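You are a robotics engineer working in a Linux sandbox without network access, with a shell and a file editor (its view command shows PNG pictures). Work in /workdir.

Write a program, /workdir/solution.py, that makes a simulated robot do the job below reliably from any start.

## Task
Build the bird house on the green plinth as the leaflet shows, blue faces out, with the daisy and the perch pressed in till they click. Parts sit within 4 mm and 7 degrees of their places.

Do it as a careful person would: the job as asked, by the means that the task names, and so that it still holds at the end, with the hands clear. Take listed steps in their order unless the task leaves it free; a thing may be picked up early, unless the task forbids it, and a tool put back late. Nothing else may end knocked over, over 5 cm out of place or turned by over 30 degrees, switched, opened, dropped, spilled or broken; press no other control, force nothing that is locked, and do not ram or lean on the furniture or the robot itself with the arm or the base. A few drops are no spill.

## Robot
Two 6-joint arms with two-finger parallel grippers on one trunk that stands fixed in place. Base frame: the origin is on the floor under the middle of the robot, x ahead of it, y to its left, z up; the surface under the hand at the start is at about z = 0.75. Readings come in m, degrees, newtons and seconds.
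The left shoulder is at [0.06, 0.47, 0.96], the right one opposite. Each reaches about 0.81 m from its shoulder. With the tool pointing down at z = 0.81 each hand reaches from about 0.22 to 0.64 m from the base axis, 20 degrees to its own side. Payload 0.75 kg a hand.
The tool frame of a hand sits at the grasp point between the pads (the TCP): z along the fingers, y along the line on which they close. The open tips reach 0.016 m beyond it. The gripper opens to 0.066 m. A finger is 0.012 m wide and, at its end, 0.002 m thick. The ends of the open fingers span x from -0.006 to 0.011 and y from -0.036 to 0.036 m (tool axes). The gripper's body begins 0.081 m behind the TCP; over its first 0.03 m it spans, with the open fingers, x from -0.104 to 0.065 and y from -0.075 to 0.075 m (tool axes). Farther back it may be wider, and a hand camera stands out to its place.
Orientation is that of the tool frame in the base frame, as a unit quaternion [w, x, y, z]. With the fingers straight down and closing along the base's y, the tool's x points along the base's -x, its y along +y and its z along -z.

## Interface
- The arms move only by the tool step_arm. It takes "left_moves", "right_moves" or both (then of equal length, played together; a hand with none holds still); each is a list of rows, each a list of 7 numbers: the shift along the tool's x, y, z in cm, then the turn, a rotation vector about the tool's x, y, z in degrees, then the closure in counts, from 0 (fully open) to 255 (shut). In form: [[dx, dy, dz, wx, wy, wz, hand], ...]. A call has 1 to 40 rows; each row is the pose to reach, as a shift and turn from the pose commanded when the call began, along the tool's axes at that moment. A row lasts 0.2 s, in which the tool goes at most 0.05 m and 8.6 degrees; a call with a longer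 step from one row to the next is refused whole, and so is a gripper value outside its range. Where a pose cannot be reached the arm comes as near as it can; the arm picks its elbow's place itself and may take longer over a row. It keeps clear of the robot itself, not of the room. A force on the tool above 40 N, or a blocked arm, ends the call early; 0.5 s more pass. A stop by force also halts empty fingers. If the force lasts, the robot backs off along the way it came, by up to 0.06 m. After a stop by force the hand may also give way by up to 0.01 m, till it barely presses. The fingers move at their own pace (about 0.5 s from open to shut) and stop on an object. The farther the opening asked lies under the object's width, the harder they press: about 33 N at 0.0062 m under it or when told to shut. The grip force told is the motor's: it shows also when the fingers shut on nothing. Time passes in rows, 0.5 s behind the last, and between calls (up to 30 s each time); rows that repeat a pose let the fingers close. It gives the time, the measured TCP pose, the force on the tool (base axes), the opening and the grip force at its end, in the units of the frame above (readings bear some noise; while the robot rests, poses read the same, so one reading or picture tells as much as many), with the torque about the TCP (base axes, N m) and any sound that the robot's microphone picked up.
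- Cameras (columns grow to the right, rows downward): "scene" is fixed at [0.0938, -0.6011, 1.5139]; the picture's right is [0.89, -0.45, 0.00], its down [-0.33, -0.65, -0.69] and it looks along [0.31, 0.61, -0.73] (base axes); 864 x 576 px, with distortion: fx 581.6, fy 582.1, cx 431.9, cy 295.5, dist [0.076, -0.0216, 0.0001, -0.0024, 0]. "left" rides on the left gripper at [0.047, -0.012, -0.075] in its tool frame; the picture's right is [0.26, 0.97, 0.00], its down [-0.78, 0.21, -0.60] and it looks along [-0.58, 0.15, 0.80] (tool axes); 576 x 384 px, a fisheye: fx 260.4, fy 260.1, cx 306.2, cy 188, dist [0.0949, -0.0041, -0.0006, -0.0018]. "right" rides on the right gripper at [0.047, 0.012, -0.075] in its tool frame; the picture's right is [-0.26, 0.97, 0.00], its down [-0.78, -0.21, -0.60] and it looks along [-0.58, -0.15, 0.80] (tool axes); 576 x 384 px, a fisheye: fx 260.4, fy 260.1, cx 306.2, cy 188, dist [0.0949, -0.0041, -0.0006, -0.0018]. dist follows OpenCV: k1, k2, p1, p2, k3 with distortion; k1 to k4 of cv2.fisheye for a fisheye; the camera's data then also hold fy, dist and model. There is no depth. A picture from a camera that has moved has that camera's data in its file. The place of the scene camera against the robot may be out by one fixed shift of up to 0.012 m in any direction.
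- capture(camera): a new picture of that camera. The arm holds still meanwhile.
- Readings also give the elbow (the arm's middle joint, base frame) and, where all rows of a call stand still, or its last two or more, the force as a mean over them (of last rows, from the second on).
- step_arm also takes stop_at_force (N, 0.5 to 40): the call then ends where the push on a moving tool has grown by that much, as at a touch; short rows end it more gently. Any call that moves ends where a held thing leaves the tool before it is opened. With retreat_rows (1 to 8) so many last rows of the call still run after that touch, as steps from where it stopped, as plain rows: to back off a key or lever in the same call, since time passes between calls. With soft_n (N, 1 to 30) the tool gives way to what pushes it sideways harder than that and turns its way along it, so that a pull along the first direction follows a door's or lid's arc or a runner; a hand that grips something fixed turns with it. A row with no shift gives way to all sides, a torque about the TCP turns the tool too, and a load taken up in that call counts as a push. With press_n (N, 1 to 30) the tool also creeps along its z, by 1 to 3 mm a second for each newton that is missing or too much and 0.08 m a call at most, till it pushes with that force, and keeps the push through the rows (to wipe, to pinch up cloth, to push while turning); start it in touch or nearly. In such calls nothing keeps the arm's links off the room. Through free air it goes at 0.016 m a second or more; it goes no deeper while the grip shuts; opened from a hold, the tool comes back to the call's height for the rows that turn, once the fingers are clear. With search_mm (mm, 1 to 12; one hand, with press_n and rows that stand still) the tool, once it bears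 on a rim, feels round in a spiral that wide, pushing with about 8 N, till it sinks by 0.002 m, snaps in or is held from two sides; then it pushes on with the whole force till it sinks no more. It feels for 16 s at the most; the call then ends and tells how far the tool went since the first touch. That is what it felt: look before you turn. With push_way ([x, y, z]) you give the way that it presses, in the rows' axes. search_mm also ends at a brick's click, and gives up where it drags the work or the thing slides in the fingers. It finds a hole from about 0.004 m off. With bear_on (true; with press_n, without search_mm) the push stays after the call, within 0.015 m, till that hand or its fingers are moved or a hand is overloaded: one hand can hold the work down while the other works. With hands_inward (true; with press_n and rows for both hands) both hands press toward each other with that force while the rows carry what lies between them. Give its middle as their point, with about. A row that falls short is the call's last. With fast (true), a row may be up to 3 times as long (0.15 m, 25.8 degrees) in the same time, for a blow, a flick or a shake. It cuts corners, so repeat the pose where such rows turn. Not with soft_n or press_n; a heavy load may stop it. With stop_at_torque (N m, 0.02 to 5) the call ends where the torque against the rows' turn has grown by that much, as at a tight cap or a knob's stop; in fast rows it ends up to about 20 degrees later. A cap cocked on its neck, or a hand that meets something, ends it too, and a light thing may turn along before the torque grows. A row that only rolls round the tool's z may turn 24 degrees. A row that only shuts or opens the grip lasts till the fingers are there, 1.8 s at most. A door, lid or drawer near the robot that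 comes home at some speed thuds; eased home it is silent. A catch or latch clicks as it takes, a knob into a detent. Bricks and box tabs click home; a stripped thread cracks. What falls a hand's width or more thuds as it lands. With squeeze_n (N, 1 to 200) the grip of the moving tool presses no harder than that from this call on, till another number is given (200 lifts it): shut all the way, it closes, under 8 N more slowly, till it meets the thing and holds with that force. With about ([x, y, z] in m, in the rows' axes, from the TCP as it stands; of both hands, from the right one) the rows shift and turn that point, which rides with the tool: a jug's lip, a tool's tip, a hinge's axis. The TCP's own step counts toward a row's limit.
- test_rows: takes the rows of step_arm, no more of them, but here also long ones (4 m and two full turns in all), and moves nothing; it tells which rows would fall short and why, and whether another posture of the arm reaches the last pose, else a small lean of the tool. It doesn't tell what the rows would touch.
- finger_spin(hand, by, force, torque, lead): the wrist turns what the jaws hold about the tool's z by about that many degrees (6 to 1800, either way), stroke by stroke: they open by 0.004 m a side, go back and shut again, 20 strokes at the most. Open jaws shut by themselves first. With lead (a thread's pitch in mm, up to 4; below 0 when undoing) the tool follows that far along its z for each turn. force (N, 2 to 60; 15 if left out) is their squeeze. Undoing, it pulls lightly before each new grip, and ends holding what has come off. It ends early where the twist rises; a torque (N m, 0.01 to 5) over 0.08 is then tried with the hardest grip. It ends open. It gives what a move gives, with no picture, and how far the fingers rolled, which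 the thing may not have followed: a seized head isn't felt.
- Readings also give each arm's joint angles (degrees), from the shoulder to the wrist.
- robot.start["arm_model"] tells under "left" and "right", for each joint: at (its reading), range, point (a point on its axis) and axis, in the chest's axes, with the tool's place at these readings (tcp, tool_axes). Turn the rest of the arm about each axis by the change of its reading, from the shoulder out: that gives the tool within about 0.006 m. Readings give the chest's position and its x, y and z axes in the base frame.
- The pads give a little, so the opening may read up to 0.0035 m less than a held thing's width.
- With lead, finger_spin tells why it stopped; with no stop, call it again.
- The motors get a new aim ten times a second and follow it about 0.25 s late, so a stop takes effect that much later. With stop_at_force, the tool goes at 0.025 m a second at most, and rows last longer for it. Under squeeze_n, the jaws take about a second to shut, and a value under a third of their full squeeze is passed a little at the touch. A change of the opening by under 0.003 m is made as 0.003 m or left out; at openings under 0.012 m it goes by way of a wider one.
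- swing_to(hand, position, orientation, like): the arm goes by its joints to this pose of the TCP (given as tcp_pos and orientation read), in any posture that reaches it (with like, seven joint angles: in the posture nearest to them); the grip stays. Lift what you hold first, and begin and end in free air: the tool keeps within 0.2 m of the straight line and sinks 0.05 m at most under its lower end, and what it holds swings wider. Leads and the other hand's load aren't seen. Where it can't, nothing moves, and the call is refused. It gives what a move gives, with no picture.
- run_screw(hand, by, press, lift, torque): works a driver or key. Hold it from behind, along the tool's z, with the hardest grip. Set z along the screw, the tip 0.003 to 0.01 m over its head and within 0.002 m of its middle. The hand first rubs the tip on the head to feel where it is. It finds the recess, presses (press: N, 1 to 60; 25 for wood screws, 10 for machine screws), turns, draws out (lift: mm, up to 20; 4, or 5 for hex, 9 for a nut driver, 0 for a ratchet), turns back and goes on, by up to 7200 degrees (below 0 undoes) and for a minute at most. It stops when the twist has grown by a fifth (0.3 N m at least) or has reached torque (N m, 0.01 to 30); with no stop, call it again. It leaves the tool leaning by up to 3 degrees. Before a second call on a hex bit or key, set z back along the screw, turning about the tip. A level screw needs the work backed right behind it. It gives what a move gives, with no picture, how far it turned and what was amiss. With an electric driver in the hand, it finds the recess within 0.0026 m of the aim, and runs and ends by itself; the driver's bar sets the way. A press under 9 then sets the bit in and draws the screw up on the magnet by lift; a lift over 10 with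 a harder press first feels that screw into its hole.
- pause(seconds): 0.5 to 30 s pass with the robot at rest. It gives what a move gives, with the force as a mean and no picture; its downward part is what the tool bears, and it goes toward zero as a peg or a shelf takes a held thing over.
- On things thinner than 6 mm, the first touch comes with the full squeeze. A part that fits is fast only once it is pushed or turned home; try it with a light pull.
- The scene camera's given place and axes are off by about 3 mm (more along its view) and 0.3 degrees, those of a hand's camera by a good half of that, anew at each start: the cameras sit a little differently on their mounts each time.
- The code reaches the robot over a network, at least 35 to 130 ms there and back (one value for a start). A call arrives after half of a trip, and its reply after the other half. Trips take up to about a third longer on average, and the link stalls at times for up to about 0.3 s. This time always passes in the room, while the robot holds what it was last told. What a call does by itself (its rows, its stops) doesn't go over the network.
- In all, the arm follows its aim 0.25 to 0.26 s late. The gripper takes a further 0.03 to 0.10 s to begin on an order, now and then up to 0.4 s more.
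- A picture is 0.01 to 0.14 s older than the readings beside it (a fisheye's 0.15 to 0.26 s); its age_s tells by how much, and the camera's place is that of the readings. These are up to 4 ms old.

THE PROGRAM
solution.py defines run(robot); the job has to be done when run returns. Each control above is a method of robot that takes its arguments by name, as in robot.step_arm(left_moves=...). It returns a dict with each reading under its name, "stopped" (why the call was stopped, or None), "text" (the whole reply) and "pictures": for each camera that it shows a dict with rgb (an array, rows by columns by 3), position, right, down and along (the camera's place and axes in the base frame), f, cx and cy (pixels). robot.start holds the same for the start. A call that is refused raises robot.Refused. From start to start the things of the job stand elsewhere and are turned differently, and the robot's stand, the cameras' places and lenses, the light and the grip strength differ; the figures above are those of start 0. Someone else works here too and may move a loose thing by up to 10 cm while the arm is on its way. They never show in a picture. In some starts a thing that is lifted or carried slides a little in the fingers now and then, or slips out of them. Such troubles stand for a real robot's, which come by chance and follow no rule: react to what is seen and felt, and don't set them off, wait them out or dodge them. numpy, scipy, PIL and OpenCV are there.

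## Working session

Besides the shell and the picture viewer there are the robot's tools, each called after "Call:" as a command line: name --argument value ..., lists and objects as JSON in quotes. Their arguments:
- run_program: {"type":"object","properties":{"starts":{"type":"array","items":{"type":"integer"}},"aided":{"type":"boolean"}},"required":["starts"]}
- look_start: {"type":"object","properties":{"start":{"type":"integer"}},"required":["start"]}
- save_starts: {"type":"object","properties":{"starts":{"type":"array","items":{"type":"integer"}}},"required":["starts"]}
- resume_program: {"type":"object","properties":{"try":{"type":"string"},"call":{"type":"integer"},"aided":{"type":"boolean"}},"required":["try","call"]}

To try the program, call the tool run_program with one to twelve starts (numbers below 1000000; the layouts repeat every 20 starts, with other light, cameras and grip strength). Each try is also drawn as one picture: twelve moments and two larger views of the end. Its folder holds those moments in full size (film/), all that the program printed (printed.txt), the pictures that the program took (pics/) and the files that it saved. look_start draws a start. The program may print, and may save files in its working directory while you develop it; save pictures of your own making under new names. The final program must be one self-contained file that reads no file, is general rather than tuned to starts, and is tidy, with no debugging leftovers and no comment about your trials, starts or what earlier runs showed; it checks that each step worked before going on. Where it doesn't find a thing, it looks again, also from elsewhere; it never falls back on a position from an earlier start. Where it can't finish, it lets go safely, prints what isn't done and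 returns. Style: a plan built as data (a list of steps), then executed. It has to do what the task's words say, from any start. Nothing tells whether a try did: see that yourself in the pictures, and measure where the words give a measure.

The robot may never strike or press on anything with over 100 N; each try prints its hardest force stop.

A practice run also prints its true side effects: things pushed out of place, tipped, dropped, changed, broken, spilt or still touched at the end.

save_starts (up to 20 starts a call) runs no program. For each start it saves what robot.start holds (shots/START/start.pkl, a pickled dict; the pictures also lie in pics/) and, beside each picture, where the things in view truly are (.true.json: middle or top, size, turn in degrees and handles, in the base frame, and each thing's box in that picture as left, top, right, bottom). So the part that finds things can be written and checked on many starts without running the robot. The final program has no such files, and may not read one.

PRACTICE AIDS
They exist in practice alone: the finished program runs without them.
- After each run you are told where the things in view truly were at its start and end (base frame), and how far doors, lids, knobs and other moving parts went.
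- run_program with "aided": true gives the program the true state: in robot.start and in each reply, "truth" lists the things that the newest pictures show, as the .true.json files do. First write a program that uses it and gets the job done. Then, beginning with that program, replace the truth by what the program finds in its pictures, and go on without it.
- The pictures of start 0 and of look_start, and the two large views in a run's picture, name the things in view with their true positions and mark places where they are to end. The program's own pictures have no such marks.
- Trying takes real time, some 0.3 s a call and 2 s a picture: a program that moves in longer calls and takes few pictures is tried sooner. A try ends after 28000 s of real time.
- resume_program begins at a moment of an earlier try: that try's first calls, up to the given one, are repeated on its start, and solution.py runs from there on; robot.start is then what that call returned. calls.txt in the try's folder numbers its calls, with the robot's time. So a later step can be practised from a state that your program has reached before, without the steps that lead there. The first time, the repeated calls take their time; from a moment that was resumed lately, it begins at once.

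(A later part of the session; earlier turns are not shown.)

```bash
cd /workdir; ls; wc -l src/*.py; cat src/00_head.py src/10_geometry.py src/20_shapes.py
```

```text
build.py
dev
pics
runs
shots
solution.py
src
start0
tmp
   24 src/00_head.py
   69 src/10_geometry.py
  221 src/20_shapes.py
  215 src/30_vision.py
   75 src/40_belief.py
  106 src/50_linkage.py
  109 src/60_arm.py
   88 src/65_planning.py
   60 src/70_scene.py
  967 total
"""Builds the bird house on the green plinth.

Edge models of the parts are fitted to the hand cameras' pictures. One Kalman filter holds where
everything is, along with the arms' errors. Grasps, hand-overs and paths are planned against the
same models. The job itself is the list PLAN at the end of the file. Lengths are in metres, except
in the drawings of the parts, which are in millimetres.
"""
from dataclasses import dataclass
from itertools import product

import cv2
import numpy as np
from scipy.spatial import ConvexHull
from scipy.spatial.transform import Rotation

DEG = np.pi / 180
MM = 1e-3
X, Y, Z = np.eye(3)
SAME = np.eye(4)
TABLE_HEIGHT = 0.75


class Trouble(Exception):
    """A step did not work out."""
# ---------------------------------------------------------------------------------------- geometry
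# Poses are 4 x 4 matrices, twists are (shift, rotation vector). Both may come in stacks.

def pose(rotation=np.eye(3), place=(0, 0, 0)):
    rotation, place = np.asarray(rotation), np.asarray(place)
    out = np.zeros(np.broadcast_shapes(rotation.shape[:-2], place.shape[:-1]) + (4, 4))
    out[..., :3, :3], out[..., :3, 3], out[..., 3, 3] = rotation, place, 1
    return out


def shift(place):
    return pose(place=place)


def turn(axis, angle=1.0, about=None):
    vector = np.asarray(axis) * np.asarray(angle, float)[..., None]
    matrix = Rotation.from_rotvec(vector.reshape(-1, 3)).as_matrix()
    out = pose(matrix.reshape(vector.shape + (3,)))
    return out if about is None else shift(about) @ out @ shift(-np.asarray(about))


def inverse(T):
    back = np.swapaxes(T[..., :3, :3], -1, -2)
    return pose(back, -(back @ T[..., :3, 3:])[..., 0])


def carry(T, points):
    return points @ np.swapaxes(T[..., :3, :3], -1, -2) + T[..., None, :3, 3]


def motion(twists):
    return shift(twists[..., :3]) @ turn(twists[..., 3:])


def twist(T):
    vector = Rotation.from_matrix(T[..., :3, :3].reshape(-1, 3, 3)).as_rotvec()
    return np.concatenate([T[..., :3, 3], vector.reshape(T.shape[:-2] + (3,))], -1)


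def adjoint(T):
    R = T[:3, :3]
    return np.block([[R, np.cross(T[:3, 3], R.T).T], [np.zeros((3, 3)), R]])


def length(vectors):
    return np.linalg.norm(vectors, axis=-1)


def unit(vectors):
    return vectors / (length(vectors)[..., None] + 1e-12)


def apart(A, B, point=(0, 0, 0)):
    """How far a point of a body moves from pose A to pose B, and by what angle the body turns."""
    step = twist(shift(-np.asarray(point)) @ inverse(A) @ B @ shift(point))
    return length(step[..., :3]), length(step[..., 3:])


def between(A, B, steps):
    """The poses on the straight way from A to B, without A."""
    return A @ motion(np.linspace(0, 1, steps + 1)[1:, None] * twist(inverse(A) @ B))


def heading(T):
    return np.arctan2(T[1, 0], T[0, 0])


def wrapped(angle):
    return (angle + np.pi) % (2 * np.pi) - np.pi
# ------------------------------------------------------------------------------------------ shapes

GREEN, BLUE, RED, YELLOW, WHITE, WOOD, BLACK = range(7)
SHARP, ROUNDED, STRIPE = range(3)
UPRIGHT = turn(X, 90 * DEG)


def rectangle(x, y, width, height):
    return np.array([[-1, -1], [1, -1], [1, 1], [-1, 1]]) * [width / 2, height / 2] + [x, y]


def arc(x, y, radius, degrees):
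    angles = np.asarray(degrees) * DEG
    return np.c_[np.cos(angles), np.sin(angles)] * radius + [x, y]


def circle(x, y, radius, corners=20):
    return arc(x, y, radius, np.arange(corners) * 360 / corners)


def mirrored(half):
    """A whole outline from its right half, which is given from the bottom up."""
    return np.array(half + [(-x, y) for x, y in half[::-1] if x], float)


def level(outline, z):
    return np.c_[outline, np.full(len(outline), float(z))]


class Shape:
    """A rigid thing: edges and coloured spots to see it by, convex solids to keep clear of."""

    def __init__(self, spacing=8):
        self.spacing = spacing
        self.edges, self.spots, self.solids, self.skin = [], [], [], []

    def edge(self, frame, a, b, normal_1, normal_2, kind=SHARP):
        R = frame[:3, :3]
        self.edges.append((*carry(frame, np.array([a, b])), R @ normal_1, R @ normal_2, kind))

    def spot(self, frame, points, normal, colour):
        self.spots += [(p, frame[:3, :3] @ normal, colour) for p in carry(frame, points)]

    def solid(self, corners):
        hull = ConvexHull(corners)
        self.solids.append(np.unique(hull.equations.round(5), axis=0) * [1, 1, 1, MM])
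        for face in hull.points[hull.simplices]:
            n = int(length(face - np.roll(face, 1, 0)).max() / self.spacing * 2) + 1
            self.skin += [np.array([i, j, n - i - j]) @ face / n
                          for i in range(n + 1) for j in range(n + 1 - i)]
        self.skin = list(hull.points[hull.vertices]) + self.skin
        return self

    def block(self, outline, z0, z1, frame=SAME):
        return self.solid(carry(frame, np.r_[level(outline, z0), level(outline, z1)]))

    def prism(self, outline, z0, z1, colour, frame=SAME, top=None, pieces=None, sockets=(),
              holes=(), stripes=(), kind=SHARP):
        """An outline drawn out from z0 to z1. Pieces are convex outlines that fill it."""
        outline = np.array(outline, float)
        sides = np.roll(outline, -1, 0) - outline
        normals = unit(level(sides[:, ::-1] * [1, -1], 0))
        for i, (a, side) in enumerate(zip(outline, sides)):
            self.edge(frame, [*a, z1], [*(a + side), z1], Z, normals[i])
            self.edge(frame, [*a, z0], [*(a + side), z0], -Z, normals[i])
            if np.cross(normals[i - 1], normals[i])[2] > 0:
                self.edge(frame, [*a, z0], [*a, z1], normals[i - 1], normals[i], kind)
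            for u, z in product(self.stations(0, length(side)), self.stations(z0, z1)):
                self.spot(frame, level([a + unit(side) * u], z), normals[i], colour)
        for z, normal, paint, cuts in ((z1, Z, colour if top is None else top, [*sockets, *holes]),
                                       (z0, -Z, colour, holes)):
            for cut in cuts:
                for a, b in zip(cut, np.roll(cut, -1, 0)):
                    self.edge(frame, [*a, z], [*b, z], normal, normal)
            grid = product(*(self.stations(*span) for span in zip(outline.min(0), outline.max(0))))
            inner = [p for p in grid if cv2.pointPolygonTest(np.float32(outline), p, True) > 1.5
                     and all(cv2.pointPolygonTest(np.float32(c), p, True) < -2 for c in cuts)]
            self.spot(frame, level(np.reshape(inner, (-1, 2)), z), normal, paint)
        for a, b in stripes:
            self.edge(frame, [*a, z1], [*b, z1], Z, Z, STRIPE)
        for piece in [outline] if pieces is None else pieces:
            self.block(piece, z0, z1, frame)
        return self

    def lathe(self, profile, colour, corners=16):
        """A profile of (radius, height) pairs, from the bottom up, turned about z."""
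        profile = np.array(profile, float)
        sides = np.diff(profile, axis=0)
        normals = unit(np.c_[sides[:, 1], 0 * sides[:, 1], -sides[:, 0]])
        points = np.insert(profile, 1, 0, axis=1)
        ahead, half = (turn(Z, k * np.pi / corners)[:3, :3] for k in (2, 1))
        for frame, k in product(turn(Z, np.arange(corners) * 2 * np.pi / corners), range(len(sides))):
            if sides[k, 1]:
                self.edge(frame, points[k], points[k + 1], half.T @ normals[k], half @ normals[k], ROUNDED)
                for u in self.stations(0, length(sides[k])):
                    self.spot(frame, points[k] + unit(points[[k + 1]] - points[k]) * u, normals[k], colour)
            if k and normals[k - 1] @ (points[k + 1] - points[k]) < 0:
                self.edge(frame, points[k], ahead @ points[k], half @ normals[k - 1], half @ normals[k], ROUNDED)
        return self

    def stations(self, start, end):
        count = max(1, round((end - start) / self.spacing))
        return start + (np.arange(count) + 0.5) * (end - start) / count

    def done(self):
        """Turns the drawing into arrays in metres."""
        if self.edges:
            a, b, self.normal_1, self.normal_2, self.kind = map(np.array, zip(*self.edges))
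            self.start, self.end = a * MM, b * MM
            spots, normals, colours = map(np.array, zip(*self.spots))
            bare = self.distance((spots + normals) * MM) > -0.5 * MM
            self.spots, self.spot_normals, self.colours = spots[bare] * MM, normals[bare], colours[bare]
        skin = np.array(self.skin)
        first = np.unique(np.round(skin / self.spacing), axis=0, return_index=True)[1]
        self.skin = skin[np.union1d(first, ConvexHull(skin).vertices)] * MM
        self.middle = (self.skin.min(0) + self.skin.max(0)) / 2
        self.radius = length(self.skin - self.middle).max()
        return self

    def distance(self, points):
        """No more than the distance of points from the shape; below zero inside it."""
        return np.min([(points @ s[:, :3].T + s[:, 3]).max(-1) for s in self.solids], axis=0)

    def depth(self, origin, rays, grown=0.0):
        """At what multiple of each ray the shape is met first."""
        nearest = np.full(len(rays), np.inf)
        for planes in self.solids:
            height, slope = planes[:, :3] @ origin + planes[:, 3] - grown, rays @ planes[:, :3].T
            at = -height / np.where(slope == 0, 1e-12, slope)
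            enter = np.where(slope < 0, at, 0).max(1)
            leave = np.where(slope < 0, np.inf, at).min(1)
            nearest = np.where(np.maximum(enter, 0) < leave, np.minimum(nearest, enter), nearest)
        return nearest


SOCKETS = [(-50, 65), (50, 65), (-50, -35), (50, -35)]
SLOTS = [(-56, -71), (56, -71)]
POST_RACK = [(40, -40), (40, 40), (105, -40), (105, 40)]
PANEL_RACK = [(-80, -72), (-80, -24), (-80, 24), (-80, 72)]
FENCE_RACK = [(100, 5.5), (100, 58.5)]


def draw_post():
    outline = [(-11, -11), (11, -11), (11, -3.6), (6, -3.6), (6, 3.6), (11, 3.6), (11, 11),
               (3.6, 11), (3.6, 6), (-3.6, 6), (-3.6, 11), (-11, 11)]
    pieces = [rectangle(-2.5, -2.5, 17, 17), rectangle(0, -7.3, 22, 7.4),
              rectangle(-7.3, 0, 7.4, 22), rectangle(7.3, 7.3, 7.4, 7.4)]
    return Shape().prism(outline, 0, 115, WHITE, pieces=pieces)


def draw_wall():
    outline = mirrored([(40, 0), (43, 3), (43, 92), (40, 95)])
    stripes = [((x, 2), (x, 93)) for x in (-26, -8.7, 8.7, 26)]
    return Shape().prism(outline, -3, 3, WOOD, UPRIGHT, top=BLUE, stripes=stripes)


def draw_gable(holes, stripes):
    outline = mirrored([(43, 0), (43, 95), (61, 95), (0, 156)])
    pieces = [rectangle(0, 50, 86, 100), mirrored([(61, 95), (0, 156)])]
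    return Shape().prism(outline, -3, 3, WOOD, UPRIGHT, top=BLUE, pieces=pieces, holes=holes,
                         stripes=[((x, 2), (x, 150 - abs(x))) for x in stripes])


def draw_fence():
    outline = mirrored([(30, 0), (30, 52), (24, 58), (18, 52), (18, 45), (14, 45), (14, 52),
                        (8, 58), (2, 52), (2, 45)])
    picket = mirrored([(6, 0), (6, 52), (0, 58)])
    pieces = [rectangle(0, 22.5, 60, 45)] + [picket + [x, 0] for x in (-24, -8, 8, 24)]
    return Shape(6).prism(outline, -3, 3, WHITE, UPRIGHT, pieces=pieces,
                          holes=[rectangle(x, 31.5, 4, 15) for x in (-16, 0, 16)])


def draw_daisy():
    petals = [(*centre, 8) for centre in circle(0, 0, 18.5, 8)]
    outline = np.concatenate([arc(*petal, 45 * i + np.linspace(-80, 80, 7)) for i, petal in enumerate(petals)])
    pieces = [circle(0, 0, 19, 8)] + [circle(*petal, 8) for petal in petals]
    shape = Shape(5).prism(outline, 5, 17, YELLOW, pieces=pieces, holes=[circle(0, 0, 10.2)], kind=ROUNDED)
    return shape.prism(circle(0, 0, 13), 0, 5, YELLOW, holes=[circle(0, 0, 10.2)], kind=ROUNDED)


def draw_perch():
    profile = [(0, 0), (4, 0), (4, 6), (7.5, 6), (7.5, 9), (5.6, 9), (5.6, 35.3),
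               *arc(0, 41, 8, [-25, 0, 25, 50, 72]), (0, 49)]
    shape = Shape(5).lathe(profile, WHITE)
    for radius, z0, z1 in ((4, 0, 6), (7.5, 6, 9), (5.6, 9, 36)):
        shape.block(circle(0, 0, radius, 8), z0, z1)
    return shape.solid(np.concatenate([level(circle(0, 0, r, 8), z) for r, z in profile[6:]]))


def draw_roof():
    slope = np.array([(74.5, 0.5), (78, 4), (0, 82), (0, 75)])
    shape = Shape(10).prism(mirrored([(0, 75), (74.5, 0.5), (78, 4), (0, 82)]), -74, 74, RED, UPRIGHT,
                            pieces=[slope, slope * [-1, 1]])
    return shape.prism(rectangle(0, 88, 14, 24), -76, 76, WHITE, UPRIGHT)


def draw_boards():
    left = Shape(20).prism(rectangle(0, 0, 300, 210), 0, 9, WOOD)
    left.prism(rectangle(-80, 0, 110, 176), 9, 31, WOOD).prism(rectangle(72.5, 0, 109, 124), 9, 27, WOOD)
    right = Shape(20).prism(rectangle(0, 0, 300, 210), 0, 9, WOOD).prism(rectangle(100, 31, 76, 86), 9, 23, WOOD)
    right.prism(rectangle(120, -66, 28, 28), 9, 21, WOOD, sockets=[circle(120, -66, 4.6, 12)])
    return left, right


def draw_plinth():
    sockets = [rectangle(*at, 22.3, 22.3) for at in SOCKETS] + [rectangle(*at, 60.4, 6.4) for at in SLOTS]
    return Shape(14).prism(rectangle(0, 0, 190, 170), 0, 26, GREEN, sockets=sockets)


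SHAPES = {name: shape.done() for name, shape in {
    "plinth": draw_plinth(),
    "post": draw_post(),
    "wall": draw_wall(),
    "plain gable": draw_gable([], (-26, -8.7, 8.7, 26)),
    "drilled gable": draw_gable([circle(0, 70, 13.7), circle(0, 25, 4.4, 12)], (-26, 26)),
    "fence": draw_fence(),
    "daisy": draw_daisy(),
    "perch": draw_perch(),
    "roof": draw_roof(),
    **dict(zip(("left board", "right board"), draw_boards())),
}.items()}
```

```bash
cd /workdir; cat src/30_vision.py src/40_belief.py
```

```text
# ------------------------------------------------------------------------------------------ vision

# Each paint's mean and spread of (log red/green, log blue/green), under neutral light.
PAINTS = {GREEN: (-0.20, -0.45, 0.08, 0.16), BLUE: (-0.20, 0.13, 0.10, 0.12), RED: (0.55, -0.14, 0.13, 0.10),
          YELLOW: (0.16, -1.20, 0.10, 0.40), WHITE: (0.02, -0.04, 0.04, 0.07), WOOD: (0.19, -0.33, 0.08, 0.13)}
TONES = np.float32([[0.33, 0.33, 0.33], [0.9, -0.9, 0], [0.45, 0.45, -0.9]])
IMAGE_CIRCLE = 298


def camera_reading(picture):
    u, _, v = np.linalg.svd(np.c_[picture["right"], picture["down"], picture["along"]])
    return pose(u @ v, picture["position"])


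@dataclass
class Match:
    """A shape fitted to a picture: its pose before the camera, and how well the picture bears it out."""
    pose: np.ndarray
    information: np.ndarray
    gradient: np.ndarray
    edges: int
    edge_share: float
    colour_share: float
    score: float

    @property
    def good(self):
        return self.edges >= 15 and self.edge_share > 0.5 and self.colour_share > 0.4


class View:
    """One picture of a hand's fisheye camera. All poses here are in the camera's frame."""

    def __init__(self, picture, cast):
        self.rgb = picture["rgb"].astype(np.float32)
        self.size = np.array(self.rgb.shape[1::-1])
        self.focal = np.array([picture["f"], picture["fy"]])
        self.centre = np.array([picture["cx"], picture["cy"]])
        self.lens = np.array(picture["dist"], float)
        self.tones = self.rgb @ TONES.T
        logs = np.log(cv2.GaussianBlur(self.rgb, (0, 0), 1) + 4)
        self.hues = logs[..., [0, 2]] - logs[..., [1]]
        self.paints = np.array([np.exp(-0.5 * (((self.hues - cast - p[:2]) / p[2:]) ** 2).sum(-1) / 2.5)
                                for p in map(np.array, PAINTS.values())]) * (self.rgb.max(-1) > 55)
        self.slopes = None

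    def project(self, points):
        radius = np.hypot(points[..., 0], points[..., 1]) + 1e-9
        angle = np.minimum(np.arctan2(radius, points[..., 2]), 1.5)
        bent = angle * np.polyval([*self.lens[::-1], 1], angle * angle)
        return points[..., :2] * (bent / radius)[..., None] * self.focal + self.centre

    def rays(self, pixels):
        plane = (pixels - self.centre) / self.focal
        angles = np.linspace(0, 1.5, 300)
        angle = np.interp(length(plane), angles * np.polyval([*self.lens[::-1], 1], angles ** 2), angles)
        return np.concatenate([unit(plane) * np.sin(angle)[..., None], np.cos(angle)[..., None]], -1)

    def shows(self, pixels):
        framed = ((pixels > 3) & (pixels < self.size - 4)).all(-1)
        return framed & (length(pixels - self.centre) < IMAGE_CIRCLE)

    def cells(self, pixels):
        u, v = np.moveaxis(np.clip(np.rint(pixels).astype(int), 0, self.size - 1), -1, 0)
        return v, u

    def visible(self, points, screens):
        """Which points show in the picture. Screens are (shape, pose, growth) of what may hide them."""
        clear = self.shows(self.project(points))
        for shape, M, grown in screens:
            local = inverse(M)
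            which = np.nonzero(clear)[0]
            rays, middle = points[which], carry(M, shape.middle[None])[0]
            nearest = rays * np.clip(rays @ middle / (rays * rays).sum(1), 0, 1)[:, None]
            which = which[length(nearest - middle) < shape.radius + grown]
            if len(which):
                clear[which] = shape.depth(local[:3, 3], points[which] @ local[:3, :3].T, grown) > 1
        return clear

    def outline(self, shape, M, screens, gap=4):
        """Points on the visible edges, `gap` pixels apart, and the edges that they lie on."""
        toward = unit(inverse(M)[:3, 3] - (shape.start + shape.end) / 2)
        facing_1, facing_2 = (shape.normal_1 * toward).sum(1), (shape.normal_2 * toward).sum(1)
        rim = (facing_1 > 0) != (facing_2 > 0)
        crease = (np.minimum(facing_1, facing_2) > 0.12) & (shape.kind != ROUNDED)
        span = length(self.project(carry(M, shape.start)) - self.project(carry(M, shape.end))).clip(0, 600)
        counts = np.diff(np.floor(np.cumsum(span * (rim | crease)) / gap), prepend=0).astype(int)
        edges = np.repeat(np.arange(len(counts)), counts)
        part = (np.arange(len(edges)) - (np.cumsum(counts) - counts)[edges] + 0.5) / counts[edges]
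        points = shape.start[edges] + (shape.end - shape.start)[edges] * part[:, None]
        seen = self.visible(carry(M, points), screens + [(shape, M, -0.3 * MM)])
        return points[seen], edges[seen]

    def patches(self, shape, M, screens):
        """The visible spots' pixels and paints."""
        front = (unit(inverse(M)[:3, 3] - shape.spots) * shape.spot_normals).sum(1) > 0.2
        points = carry(M, shape.spots[front])
        seen = self.visible(points, screens + [(shape, M, -0.3 * MM)])
        return self.cells(self.project(points[seen])), shape.colours[front][seen]

    def offsets(self, pixels, normals, stripe, reach):
        """How far along its normal each point lies from the likeliest edge, and that edge's weight."""
        steps = np.arange(-np.ceil(reach) - 2, np.ceil(reach) + 2.1, 0.5)
        profile = 0
        for side in (-1.3, 0, 1.3):
            grid = (pixels + side * normals[:, ::-1] * [1, -1])[:, None] + steps[:, None] * normals[:, None]
            profile = profile + cv2.remap(self.tones, np.float32(grid), None, cv2.INTER_LINEAR,
                                          borderMode=cv2.BORDER_REPLICATE) / 3
        slope = length(profile[:, 5:-1] + profile[:, 4:-2] - profile[:, 2:-4] - profile[:, 1:-5]) / 2
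        groove = profile[:, :-6, 0] + profile[:, 6:, 0] - 2 * profile[:, 3:-3, 0]
        strength = np.where(stripe[:, None], groove, slope)
        before, here, after, steps = strength[:, :-2], strength[:, 1:-1], strength[:, 2:], steps[4:-4]
        peaks = (here > before) & (here >= after) & (here > 5)
        liking = peaks * np.minimum(here, 25) * np.exp(-(steps / reach) ** 2)
        best = np.arange(len(pixels)), liking.argmax(1)
        bend = np.minimum(before[best] - 2 * here[best] + after[best], -1e-6)
        offset = steps[best[1]] + 0.25 * (before[best] - after[best]) / bend
        return offset * peaks[best], np.minimum(here[best] / 20, 1) * peaks[best]

    def fit(self, shape, M, expected, covariance, screens, reaches):
        """Moves a shape from pose M onto the picture's edges, weighing what was expected of it."""
        prior = np.linalg.inv(covariance)
        for reach in reaches:
            points, edges = self.outline(shape, M, screens)
            if len(points) < 8:
                return Match(M, 0 * prior, np.zeros(6), len(points), 0, 0, 0)
            pixels = self.project(carry(M, points))
            moves = np.stack([self.project(carry(M, points + 1e-5 * e)) - pixels for e in (X, Y, Z)], -1) / 1e-5
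            along = unit((moves @ (shape.end - shape.start)[edges, :, None])[..., 0])
            normals = along[:, ::-1] * [1, -1]
            across = (normals[:, None] @ moves)[:, 0]
            rows = np.c_[across, np.cross(points, across)]
            offset, weight = self.offsets(pixels, normals, shape.kind[edges] == STRIPE, reach)
            shared = 0.15 ** 2 + (0.08 * MM * length(across)) ** 2
            weight = weight / (0.35 ** 2 + np.bincount(edges)[edges] * shared)
            astray, step = twist(inverse(expected) @ M), np.zeros(6)
            for tolerance in reach * np.array([0.8, 0.4, 0.25, 0.25]):
                trust = weight / (1 + ((offset - rows @ step) / tolerance) ** 2) ** 2
                information, gradient = rows.T @ (rows * trust[:, None]), rows.T @ (trust * offset)
                step = np.linalg.solve(information + prior, gradient - prior @ astray)
            M = M @ motion(step)
        hits = (weight > 0) * np.exp(-((offset - rows @ step) / 1.1) ** 4)
        cells, colours = self.patches(shape, M, screens)
        colour = self.paints[(colours, *cells)].mean() if len(colours) >= 3 else 0.5
        astray = twist(inverse(expected) @ M)
        score = (hits.mean() + 0.6 * colour - 0.75) * np.sqrt(len(hits)) - 0.03 * astray @ prior @ astray
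        return Match(M, information, gradient - information @ step, len(hits), hits.mean(), colour, score)

    def depth_map(self, screens):
        """The distance to the nearest screen, for every fourth pixel."""
        grid = np.stack(np.meshgrid(*(np.arange(2, n, 4.0) for n in self.size)), -1)
        rays = self.rays(grid).reshape(-1, 3)
        depth = np.where(self.shows(grid).ravel(), np.inf, 0)
        for shape, M, grown in screens:
            local, middle = inverse(M), carry(M, shape.middle[None])[0]
            near = length(rays * np.maximum(rays @ middle, 0)[:, None] - middle) < shape.radius + grown
            met = shape.depth(local[:3, 3], rays[near] @ local[:3, :3].T, grown)
            depth[near] = np.minimum(depth[near], met)
        return depth.reshape(grid.shape[:2])

    def edge_maps(self):
        """For eight directions, how plainly an edge runs across that direction near each pixel."""
        if self.slopes is None:
            smooth = cv2.GaussianBlur(self.tones, (0, 0), 1)
            dx, dy = cv2.Sobel(smooth, -1, 1, 0) / 4, cv2.Sobel(smooth, -1, 0, 1) / 4
            slopes = np.array([length(dx * c + dy * s) for c, s in np.float32(circle(0, 0, 1, 16)[:8])])
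            top = slopes.max(0) + 1e-3
            self.slopes = np.array([cv2.GaussianBlur((s / top) ** 6 * np.minimum(top / 15, 1), (0, 0), 1.5)
                                    for s in slopes])
            self.slopes -= 0.5 * self.slopes.mean(0)
        return self.slopes

    def rate(self, shape, poses, depth, with_edges):
        """A quick score for each of many poses, from a few spots and, if asked, edge points."""
        dice = np.random.default_rng(0)
        eyes = inverse(poses)[:, None, :3, 3]

        def look_up(points):
            pixels = self.project(points)
            v, u = self.cells(pixels)
            return pixels, (v, u), self.shows(pixels) & (length(points) < depth[v // 4, u // 4] + 4 * MM)

        pick = dice.permutation(len(shape.spots))[:100 if with_edges else 30]
        front = (unit(eyes - shape.spots[pick]) * shape.spot_normals[pick]).sum(-1) > 0.2
        _, cells, seen = look_up(carry(poses, shape.spots[pick]))
        likeness = np.where(seen, self.paints[(shape.colours[pick], *cells)], 0.3)
        score = (likeness * front).sum(1) / (front.sum(1) + 1)
        if not with_edges:
            return score
        spans = shape.end - shape.start
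        share = np.cumsum(length(spans) * (shape.kind != STRIPE))
        pick = np.searchsorted(share, (np.arange(200) + 0.5) / 200 * share[-1])
        points = shape.start[pick] + spans[pick] * dice.random((200, 1))
        facing_1, facing_2 = (((eyes - points) * n[pick]).sum(-1) > 0 for n in (shape.normal_1, shape.normal_2))
        weight = (facing_1 != facing_2) + 0.5 * (facing_1 & facing_2 & (shape.kind[pick] != ROUNDED))
        pixels, cells, seen = look_up(carry(poses, points))
        along = self.project(carry(poses, points + 1e-4 * unit(spans[pick]))) - pixels
        direction = np.rint(np.arctan2(along[..., 0], -along[..., 1]) * 8 / np.pi).astype(int) % 8
        plain = np.where(seen, self.edge_maps()[(direction, *cells)], 0.1)
        return 0.6 * score + 1.5 * (plain * weight).sum(1) / (weight.sum(1) + 1)

    def shortlist(self, shape, poses, screens, count):
        """The best few of many poses that differ from one another."""
        depth = self.depth_map(screens)
        if len(poses) > 3000:
            scores = [self.rate(shape, chunk, depth, False) for chunk in np.array_split(poses, len(poses) // 3000)]
            poses = poses[np.argsort(-np.concatenate(scores))[:3000]]
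        poses = poses[np.argsort(-self.rate(shape, poses, depth, True))]
        marks = self.project(carry(poses, shape.middle + 0.6 * shape.radius * np.r_[np.eye(3), -np.eye(3)]))
        chosen = []
        while len(poses) and len(chosen) < count:
            chosen.append(poses[0])
            other = length(marks - marks[0]).max(1) > 6
            poses, marks = poses[other], marks[other]
        return chosen
# -------------------------------------------------------------------------------------- estimation

def spread(shifts, turns):
    """Six standard deviations, from millimetres and degrees."""
    return np.r_[np.broadcast_to(shifts, 3) * MM, np.broadcast_to(turns, 3) * DEG]


class Belief:
    """A Kalman filter over the errors of all members. Each member keeps its own mean."""

    def __init__(self):
        self.covariance = np.zeros((0, 0))
        self.members = []

    def enlist(self, member, deviations):
        start = len(self.covariance)
        self.covariance = np.pad(self.covariance, (0, len(deviations)))
        self.covariance[start:, start:] = np.diag(np.square(deviations))
        self.members.append(member)
        return slice(start, len(self.covariance))

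    def relation(self, eye, thing):
        """A thing's pose as seen from another, that pose's Jacobian and its covariance."""
        T = thing.pose()
        rows = adjoint(inverse(T)) @ (thing.jacobian() - eye.jacobian())
        return inverse(eye.pose()) @ T, rows, rows @ self.covariance @ rows.T

    def update(self, eye, thing, measured, information, gradient=np.zeros(6)):
        total = np.zeros(len(self.covariance))
        for _ in range(5):
            expected, rows, covariance = self.relation(eye, thing)
            gain = self.covariance @ rows.T @ np.linalg.inv(np.eye(6) + information @ covariance)
            error = twist(inverse(measured) @ expected) - rows @ total
            step = gain @ (gradient - information @ error) - total
            total += step
            for member in self.members:
                member.correct(step[member.index])
            if np.abs(step).max() < 2e-3:
                break
        self.covariance -= gain @ information @ rows @ self.covariance
        self.covariance = (self.covariance + self.covariance.T) / 2


class Frame:
    """A pose that is estimated against its parent, or against the robot's base if it has none."""

    def __init__(self, belief, parent=None, local=SAME, deviations=np.zeros(6)):
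        self.belief, self.parent, self.local = belief, parent, local
        self.index = belief.enlist(self, deviations)

    def pose(self):
        return self.parent.pose() @ self.local if self.parent else self.local

    def jacobian(self):
        rows = self.parent.jacobian() if self.parent else np.zeros((6, len(self.belief.covariance)))
        rows[:, self.index] += adjoint(self.pose())
        return rows

    def correct(self, step):
        self.local = self.local @ motion(step)

    def fade(self, kept):
        self.belief.covariance[self.index] *= kept
        self.belief.covariance[:, self.index] *= kept

    def loosen(self, deviations, axes=None):
        """Allows for an unseen move, along and about the given axes or else its own."""
        into = np.eye(6) if axes is None else adjoint(inverse(self.pose()) @ axes)
        self.belief.covariance[self.index, self.index] += into * np.square(deviations) @ into.T

    def put(self, parent, T, deviations, axes=None):
        """Starts afresh at pose T in the base frame."""
        self.parent, self.local = parent, inverse(parent.pose()) @ T if parent else T
        self.fade(0)
        self.loosen(deviations, axes)
```

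```bash
cd /workdir; cat src/50_linkage.py src/60_arm.py
```

```text
# ------------------------------------------------------------------------------ the arms' geometry

UPPER_ARM, FOREARM, HAND = np.array([0.05955, 0, 0.3]), 0.3, 0.1997
JOINT_AXES = np.array([Z, Y, Y, Z, Y, Z])
JOINT_PLACES = np.array([0 * Z, 0 * Z, UPPER_ARM, FOREARM * Z, 0 * Z, HAND * Z])
# The working range keeps off the joints' stops, the stretched elbow and the straight wrist.
LOWEST = np.array([-150, -80, 32, -150, 14, -166]) * DEG
HIGHEST = np.array([150, 62, 165, 150, 119, 166]) * DEG
WIDEST = 0.066


def draw_finger(side):
    """A finger in the tool's frame, with its pad in the plane y = 0."""
    blade = [(16, 0, 8, 0, 2), (6, -5, 11, 0, 6.5), (-42, -23, 21, 1.5, 26), (-56, -24, 21, 2.5, 26)]
    root = [(-37, 0, 22, 2, 24), (-46, -24, 29, 2, 26), (-56, -24, 27, 3, 26), (-74, -20, 21, 4, 26)]
    finger = Shape(5)
    for sections in (blade, root):
        finger.solid(np.array([(x, side * y, z) for z, *xy in sections for x, y in product(xy[:2], xy[2:])]))
    return finger.done()


def draw_palm(side):
    palm = Shape(12).block(rectangle(0, 0, 42, 152), -100, -73).block(rectangle(-12, 0, 52, 44), -138, -86)
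    return palm.block(rectangle(-70, 0, 68, 44), -143, -104).block(rectangle(44, 15 * side, 44, 24), -95, -71).done()


FINGERS = draw_finger(1), draw_finger(-1)
WRIST = Shape(18).block(rectangle(0, 0, 58, 58), -22, 66).done()
LOWER_LINK = Shape(22).block(rectangle(0, 0, 60, 64), -30, 300).done()
UPPER_LINK = Shape(30).block(rectangle(15, 0, 100, 80), -100, 330).done()


class Linkage:
    """An arm's kinematics, and how its joints truly stand for what they read."""

    def __init__(self, belief, shoulder):
        self.belief, self.shoulder = belief, np.array(shoulder)
        self.palm = draw_palm(-np.sign(shoulder[1]))
        self.read = np.zeros(6)
        self.errors = np.zeros(12)
        self.index = belief.enlist(self, np.r_[np.full(6, 2.0), 0, 0.1, 0.1, 0.3, 0.3, 0] * DEG)

    def links(self, joints):
        """The frame after each joint; the last is the tool's."""
        T, frames = shift(self.shoulder), []
        for i, (axis, place) in enumerate(zip(JOINT_AXES, JOINT_PLACES)):
            T = T @ shift(place) @ turn(axis, joints[..., i])
            frames.append(T)
        return frames

    def tool(self, joints):
        return self.links(joints)[-1]

    def solve(self, T):
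        """The joint angles for tool poses, NaN where the wrist is out of reach."""
        x, y, z = np.moveaxis(T[..., :3, 3] - HAND * T[..., :3, 2] - self.shoulder, -1, 0)
        upper, kink = length(UPPER_ARM), np.arctan2(UPPER_ARM[0], UPPER_ARM[2])
        cosine = (x * x + y * y + z * z - upper ** 2 - FOREARM ** 2) / (2 * upper * FOREARM)
        bend = np.arccos(np.clip(cosine, -1, 1))
        waist = np.arctan2(y, x)
        lift = np.arctan2(np.hypot(x, y), z) - np.arctan2(FOREARM * np.sin(bend), upper + FOREARM * np.cos(bend))
        W = turn(Y, -lift - bend) @ turn(Z, -waist) @ T
        joints = np.stack([waist, lift - kink, bend + kink, np.arctan2(W[..., 1, 2], W[..., 0, 2]),
                           np.arccos(W[..., 2, 2].clip(-1, 1)), np.arctan2(W[..., 2, 1], -W[..., 2, 0])], -1)
        return np.where((np.abs(cosine) < 1)[..., None], joints, np.nan)

    def screws(self, joints):
        """The twist about the base frame's origin that each joint gives, in columns."""
        return np.array([adjoint(T)[:, 3:] @ axis for T, axis in zip(self.links(joints), JOINT_AXES)]).T

    def causes(self, joints):
        """How the errors act on the joints: each has an offset, and bends under the arm's weight."""
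        frames, load = self.links(joints), np.zeros(6)
        for link, place, newtons in ((1, UPPER_ARM / 2, 8), (2, FOREARM * Z / 2, 8), (5, -0.11 * Z, 9)):
            force = -newtons * Z
            wrench = np.r_[force, np.cross(carry(frames[link], place[None])[0], force)]
            load += (self.screws(joints).T @ wrench) * (np.arange(6) <= link)
        return np.c_[np.eye(6), np.diag(load)]

    def note(self, T):
        self.read = self.solve(T)
        self.effects = self.causes(self.read)

    def joints(self):
        return self.read + self.effects @ self.errors

    def pose(self):
        return self.tool(self.joints())

    def jacobian(self):
        rows = np.zeros((6, len(self.belief.covariance)))
        rows[:, self.index] = self.screws(self.joints()) @ self.effects
        return rows

    def correct(self, step):
        self.errors = self.errors + step

    def hand_pieces(self, T, opening):
        return [(self.palm, T)] + [(finger, T @ shift(side * opening / 2 * Y))
                                   for finger, side in zip(FINGERS, (1, -1))]

    def pieces(self, joints, opening):
        """The arm's shapes with their poses."""
        frames = self.links(joints)
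        return self.hand_pieces(frames[5], opening) + [
            (WRIST, frames[4]), (LOWER_LINK, frames[2]), (UPPER_LINK, frames[1])]
# ------------------------------------------------------------------------------------ moving an arm

JOINT_STIFFNESS = np.array([43, 265, 227, 10.4, 37.1, 10.4])
FRICTION_LAG = np.array([0.15, 0.65, 0.4, 0.15, 0.2, 0.15]) * DEG
MODEL_ERROR = spread(0.7, 0.15)
PAD = np.array([3, 0, 6]) * MM


class Arm:
    """One arm: its readings, its command, and the estimated frames of its hand and camera.

    The joints are springs with friction. Commands lead the way by what the friction holds back, and
    lie beyond the wanted pose by what it takes to push.
    """

    def __init__(self, robot, belief, name):
        self.robot, self.name, start = robot, name, robot.start
        self.linkage = Linkage(belief, np.add(start["arm_model"][name]["point"][1], start["chest position"]))
        self.hand = Frame(belief, self.linkage, SAME, MODEL_ERROR)
        self.cast = np.zeros(2)
        self.closure = 0
        self.load = None
        self.sag = np.zeros(6)
        self.note(start)
        self.command = self.reading
        mount = inverse(self.reading) @ camera_reading(start["pictures"][name])
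        self.camera = Frame(belief, self.hand, mount, spread([1.2, 1.2, 2.2], 0.2))

    def note(self, reply):
        """Takes in a reply's readings. What was learnt of the hand's local error fades as it travels."""
        before, self.reply = self.linkage.read, reply
        self.reading = pose(Rotation.from_quat(np.roll(reply[f"{self.name}_orientation"], -1)).as_matrix(),
                            reply[f"{self.name}_tcp_pos"])
        self.opening = reply[f"{self.name}_width"]
        self.linkage.note(self.reading)
        travel = length(self.linkage.read - before)
        kept = np.exp(-travel / (40 * DEG)) * (0.97 if travel > 0.2 * DEG else 0.995)
        self.hand.local = motion(kept * twist(self.hand.local))
        self.hand.fade(kept)
        self.hand.loosen(MODEL_ERROR * np.sqrt(1 - kept ** 2))

    def joints(self):
        return self.linkage.solve(self.hand.pose())

    def pieces(self):
        return self.linkage.pieces(self.joints(), self.opening)

    def anchor(self):
        """Makes the commanded pose a known one; rows count from it."""
        self.command = self.linkage.tool(self.linkage.read + self.sag)
        quaternion = np.roll(Rotation.from_matrix(self.command[:3, :3]).as_quat(), 1)
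        self.note(self.robot.swing_to(hand=self.name, position=self.command[:3, 3].tolist(),
                                      orientation=quaternion.tolist(), like=self.reply[f"{self.name}_joint angles"]))

    def send(self, aims, **options):
        """Commands joint angles, a row each, with rows added where the steps are too long."""
        poses = [self.command]
        for T in self.linkage.tool(np.array(aims)):
            way, angle = apart(poses[-1], T)
            poses += list(between(poses[-1], T, int(max(way / 0.048, angle / (8.4 * DEG))) + 1))
        for chunk in np.array_split(poses[1:], (len(poses) + 19) // 21):
            steps = twist(inverse(self.command) @ chunk)
            rows = np.c_[steps[:, :3] * 100, steps[:, 3:] / DEG].tolist()
            self.note(self.robot.step_arm(**{f"{self.name}_moves": [[*r, self.closure] for r in rows]}, **options))
            self.command = chunk[-1]
            if self.reply["stopped"] or "out of reach" in self.reply["text"]:
                self.command = self.reading
                raise Trouble(f"the {self.name} arm was held up: {self.reply['stopped'] or 'out of reach'}")

    def to_readings(self, joints):
        """What the joints will read when they truly stand so."""
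        joints = self.linkage.solve(self.linkage.tool(joints) @ inverse(self.hand.local))
        ends = [self.linkage.causes(q) @ self.linkage.errors for q in joints[[0, -1]]]
        return joints - np.linspace(*ends, len(joints))

    def give(self, joints, force, point):
        """How far the command has to lie beyond the joints for a force at a point."""
        return self.linkage.screws(joints).T @ np.r_[force, np.cross(point, force)] / JOINT_STIFFNESS

    def follow(self, joints, push=0.0, relax=True):
        """Goes through true joint angles, a row each, and comes to rest. A push is given as from give."""
        if not np.isfinite(joints).all():
            raise Trouble(f"the {self.name} arm does not reach that far")
        wanted = self.to_readings(joints)
        lag, aims = np.zeros(6), []
        for q, step in zip(wanted, np.diff(wanted, axis=0, prepend=[self.linkage.read])):
            lag = np.clip(lag + 12 * step, -FRICTION_LAG, FRICTION_LAG)
            aims.append(q + lag)
        aims = np.array(aims) + self.sag + push
        self.send([*aims, aims[-1], aims[-1], *([wanted[-1] + self.sag] if relax else [])])
        return wanted[-1] - self.linkage.read

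    def line(self, T, step=0.015):
        """True joint angles along the straight way to a hand pose."""
        way, angle = apart(self.hand.pose(), T)
        return self.linkage.solve(between(self.hand.pose(), T, int(max(way, angle * 0.15) / step) + 1))

    def move(self, T, step=0.015, within=np.inf, point=PAD):
        """Goes straight to a hand pose, and corrects until a point of the hand is near enough."""
        left = self.follow(self.line(T, step))
        for _ in range(4):
            if apart(self.hand.pose(), T, point)[0] < within:
                break
            self.sag += 0.5 * np.clip(left, -0.3 * DEG, 0.3 * DEG)
            left = self.follow(self.line(T))

    def set_opening(self, opening):
        self.closure = int(np.clip(round(255 * (1 - opening / WIDEST)), 0, 255))
        self.send([self.linkage.solve(self.command)] * 4)
```

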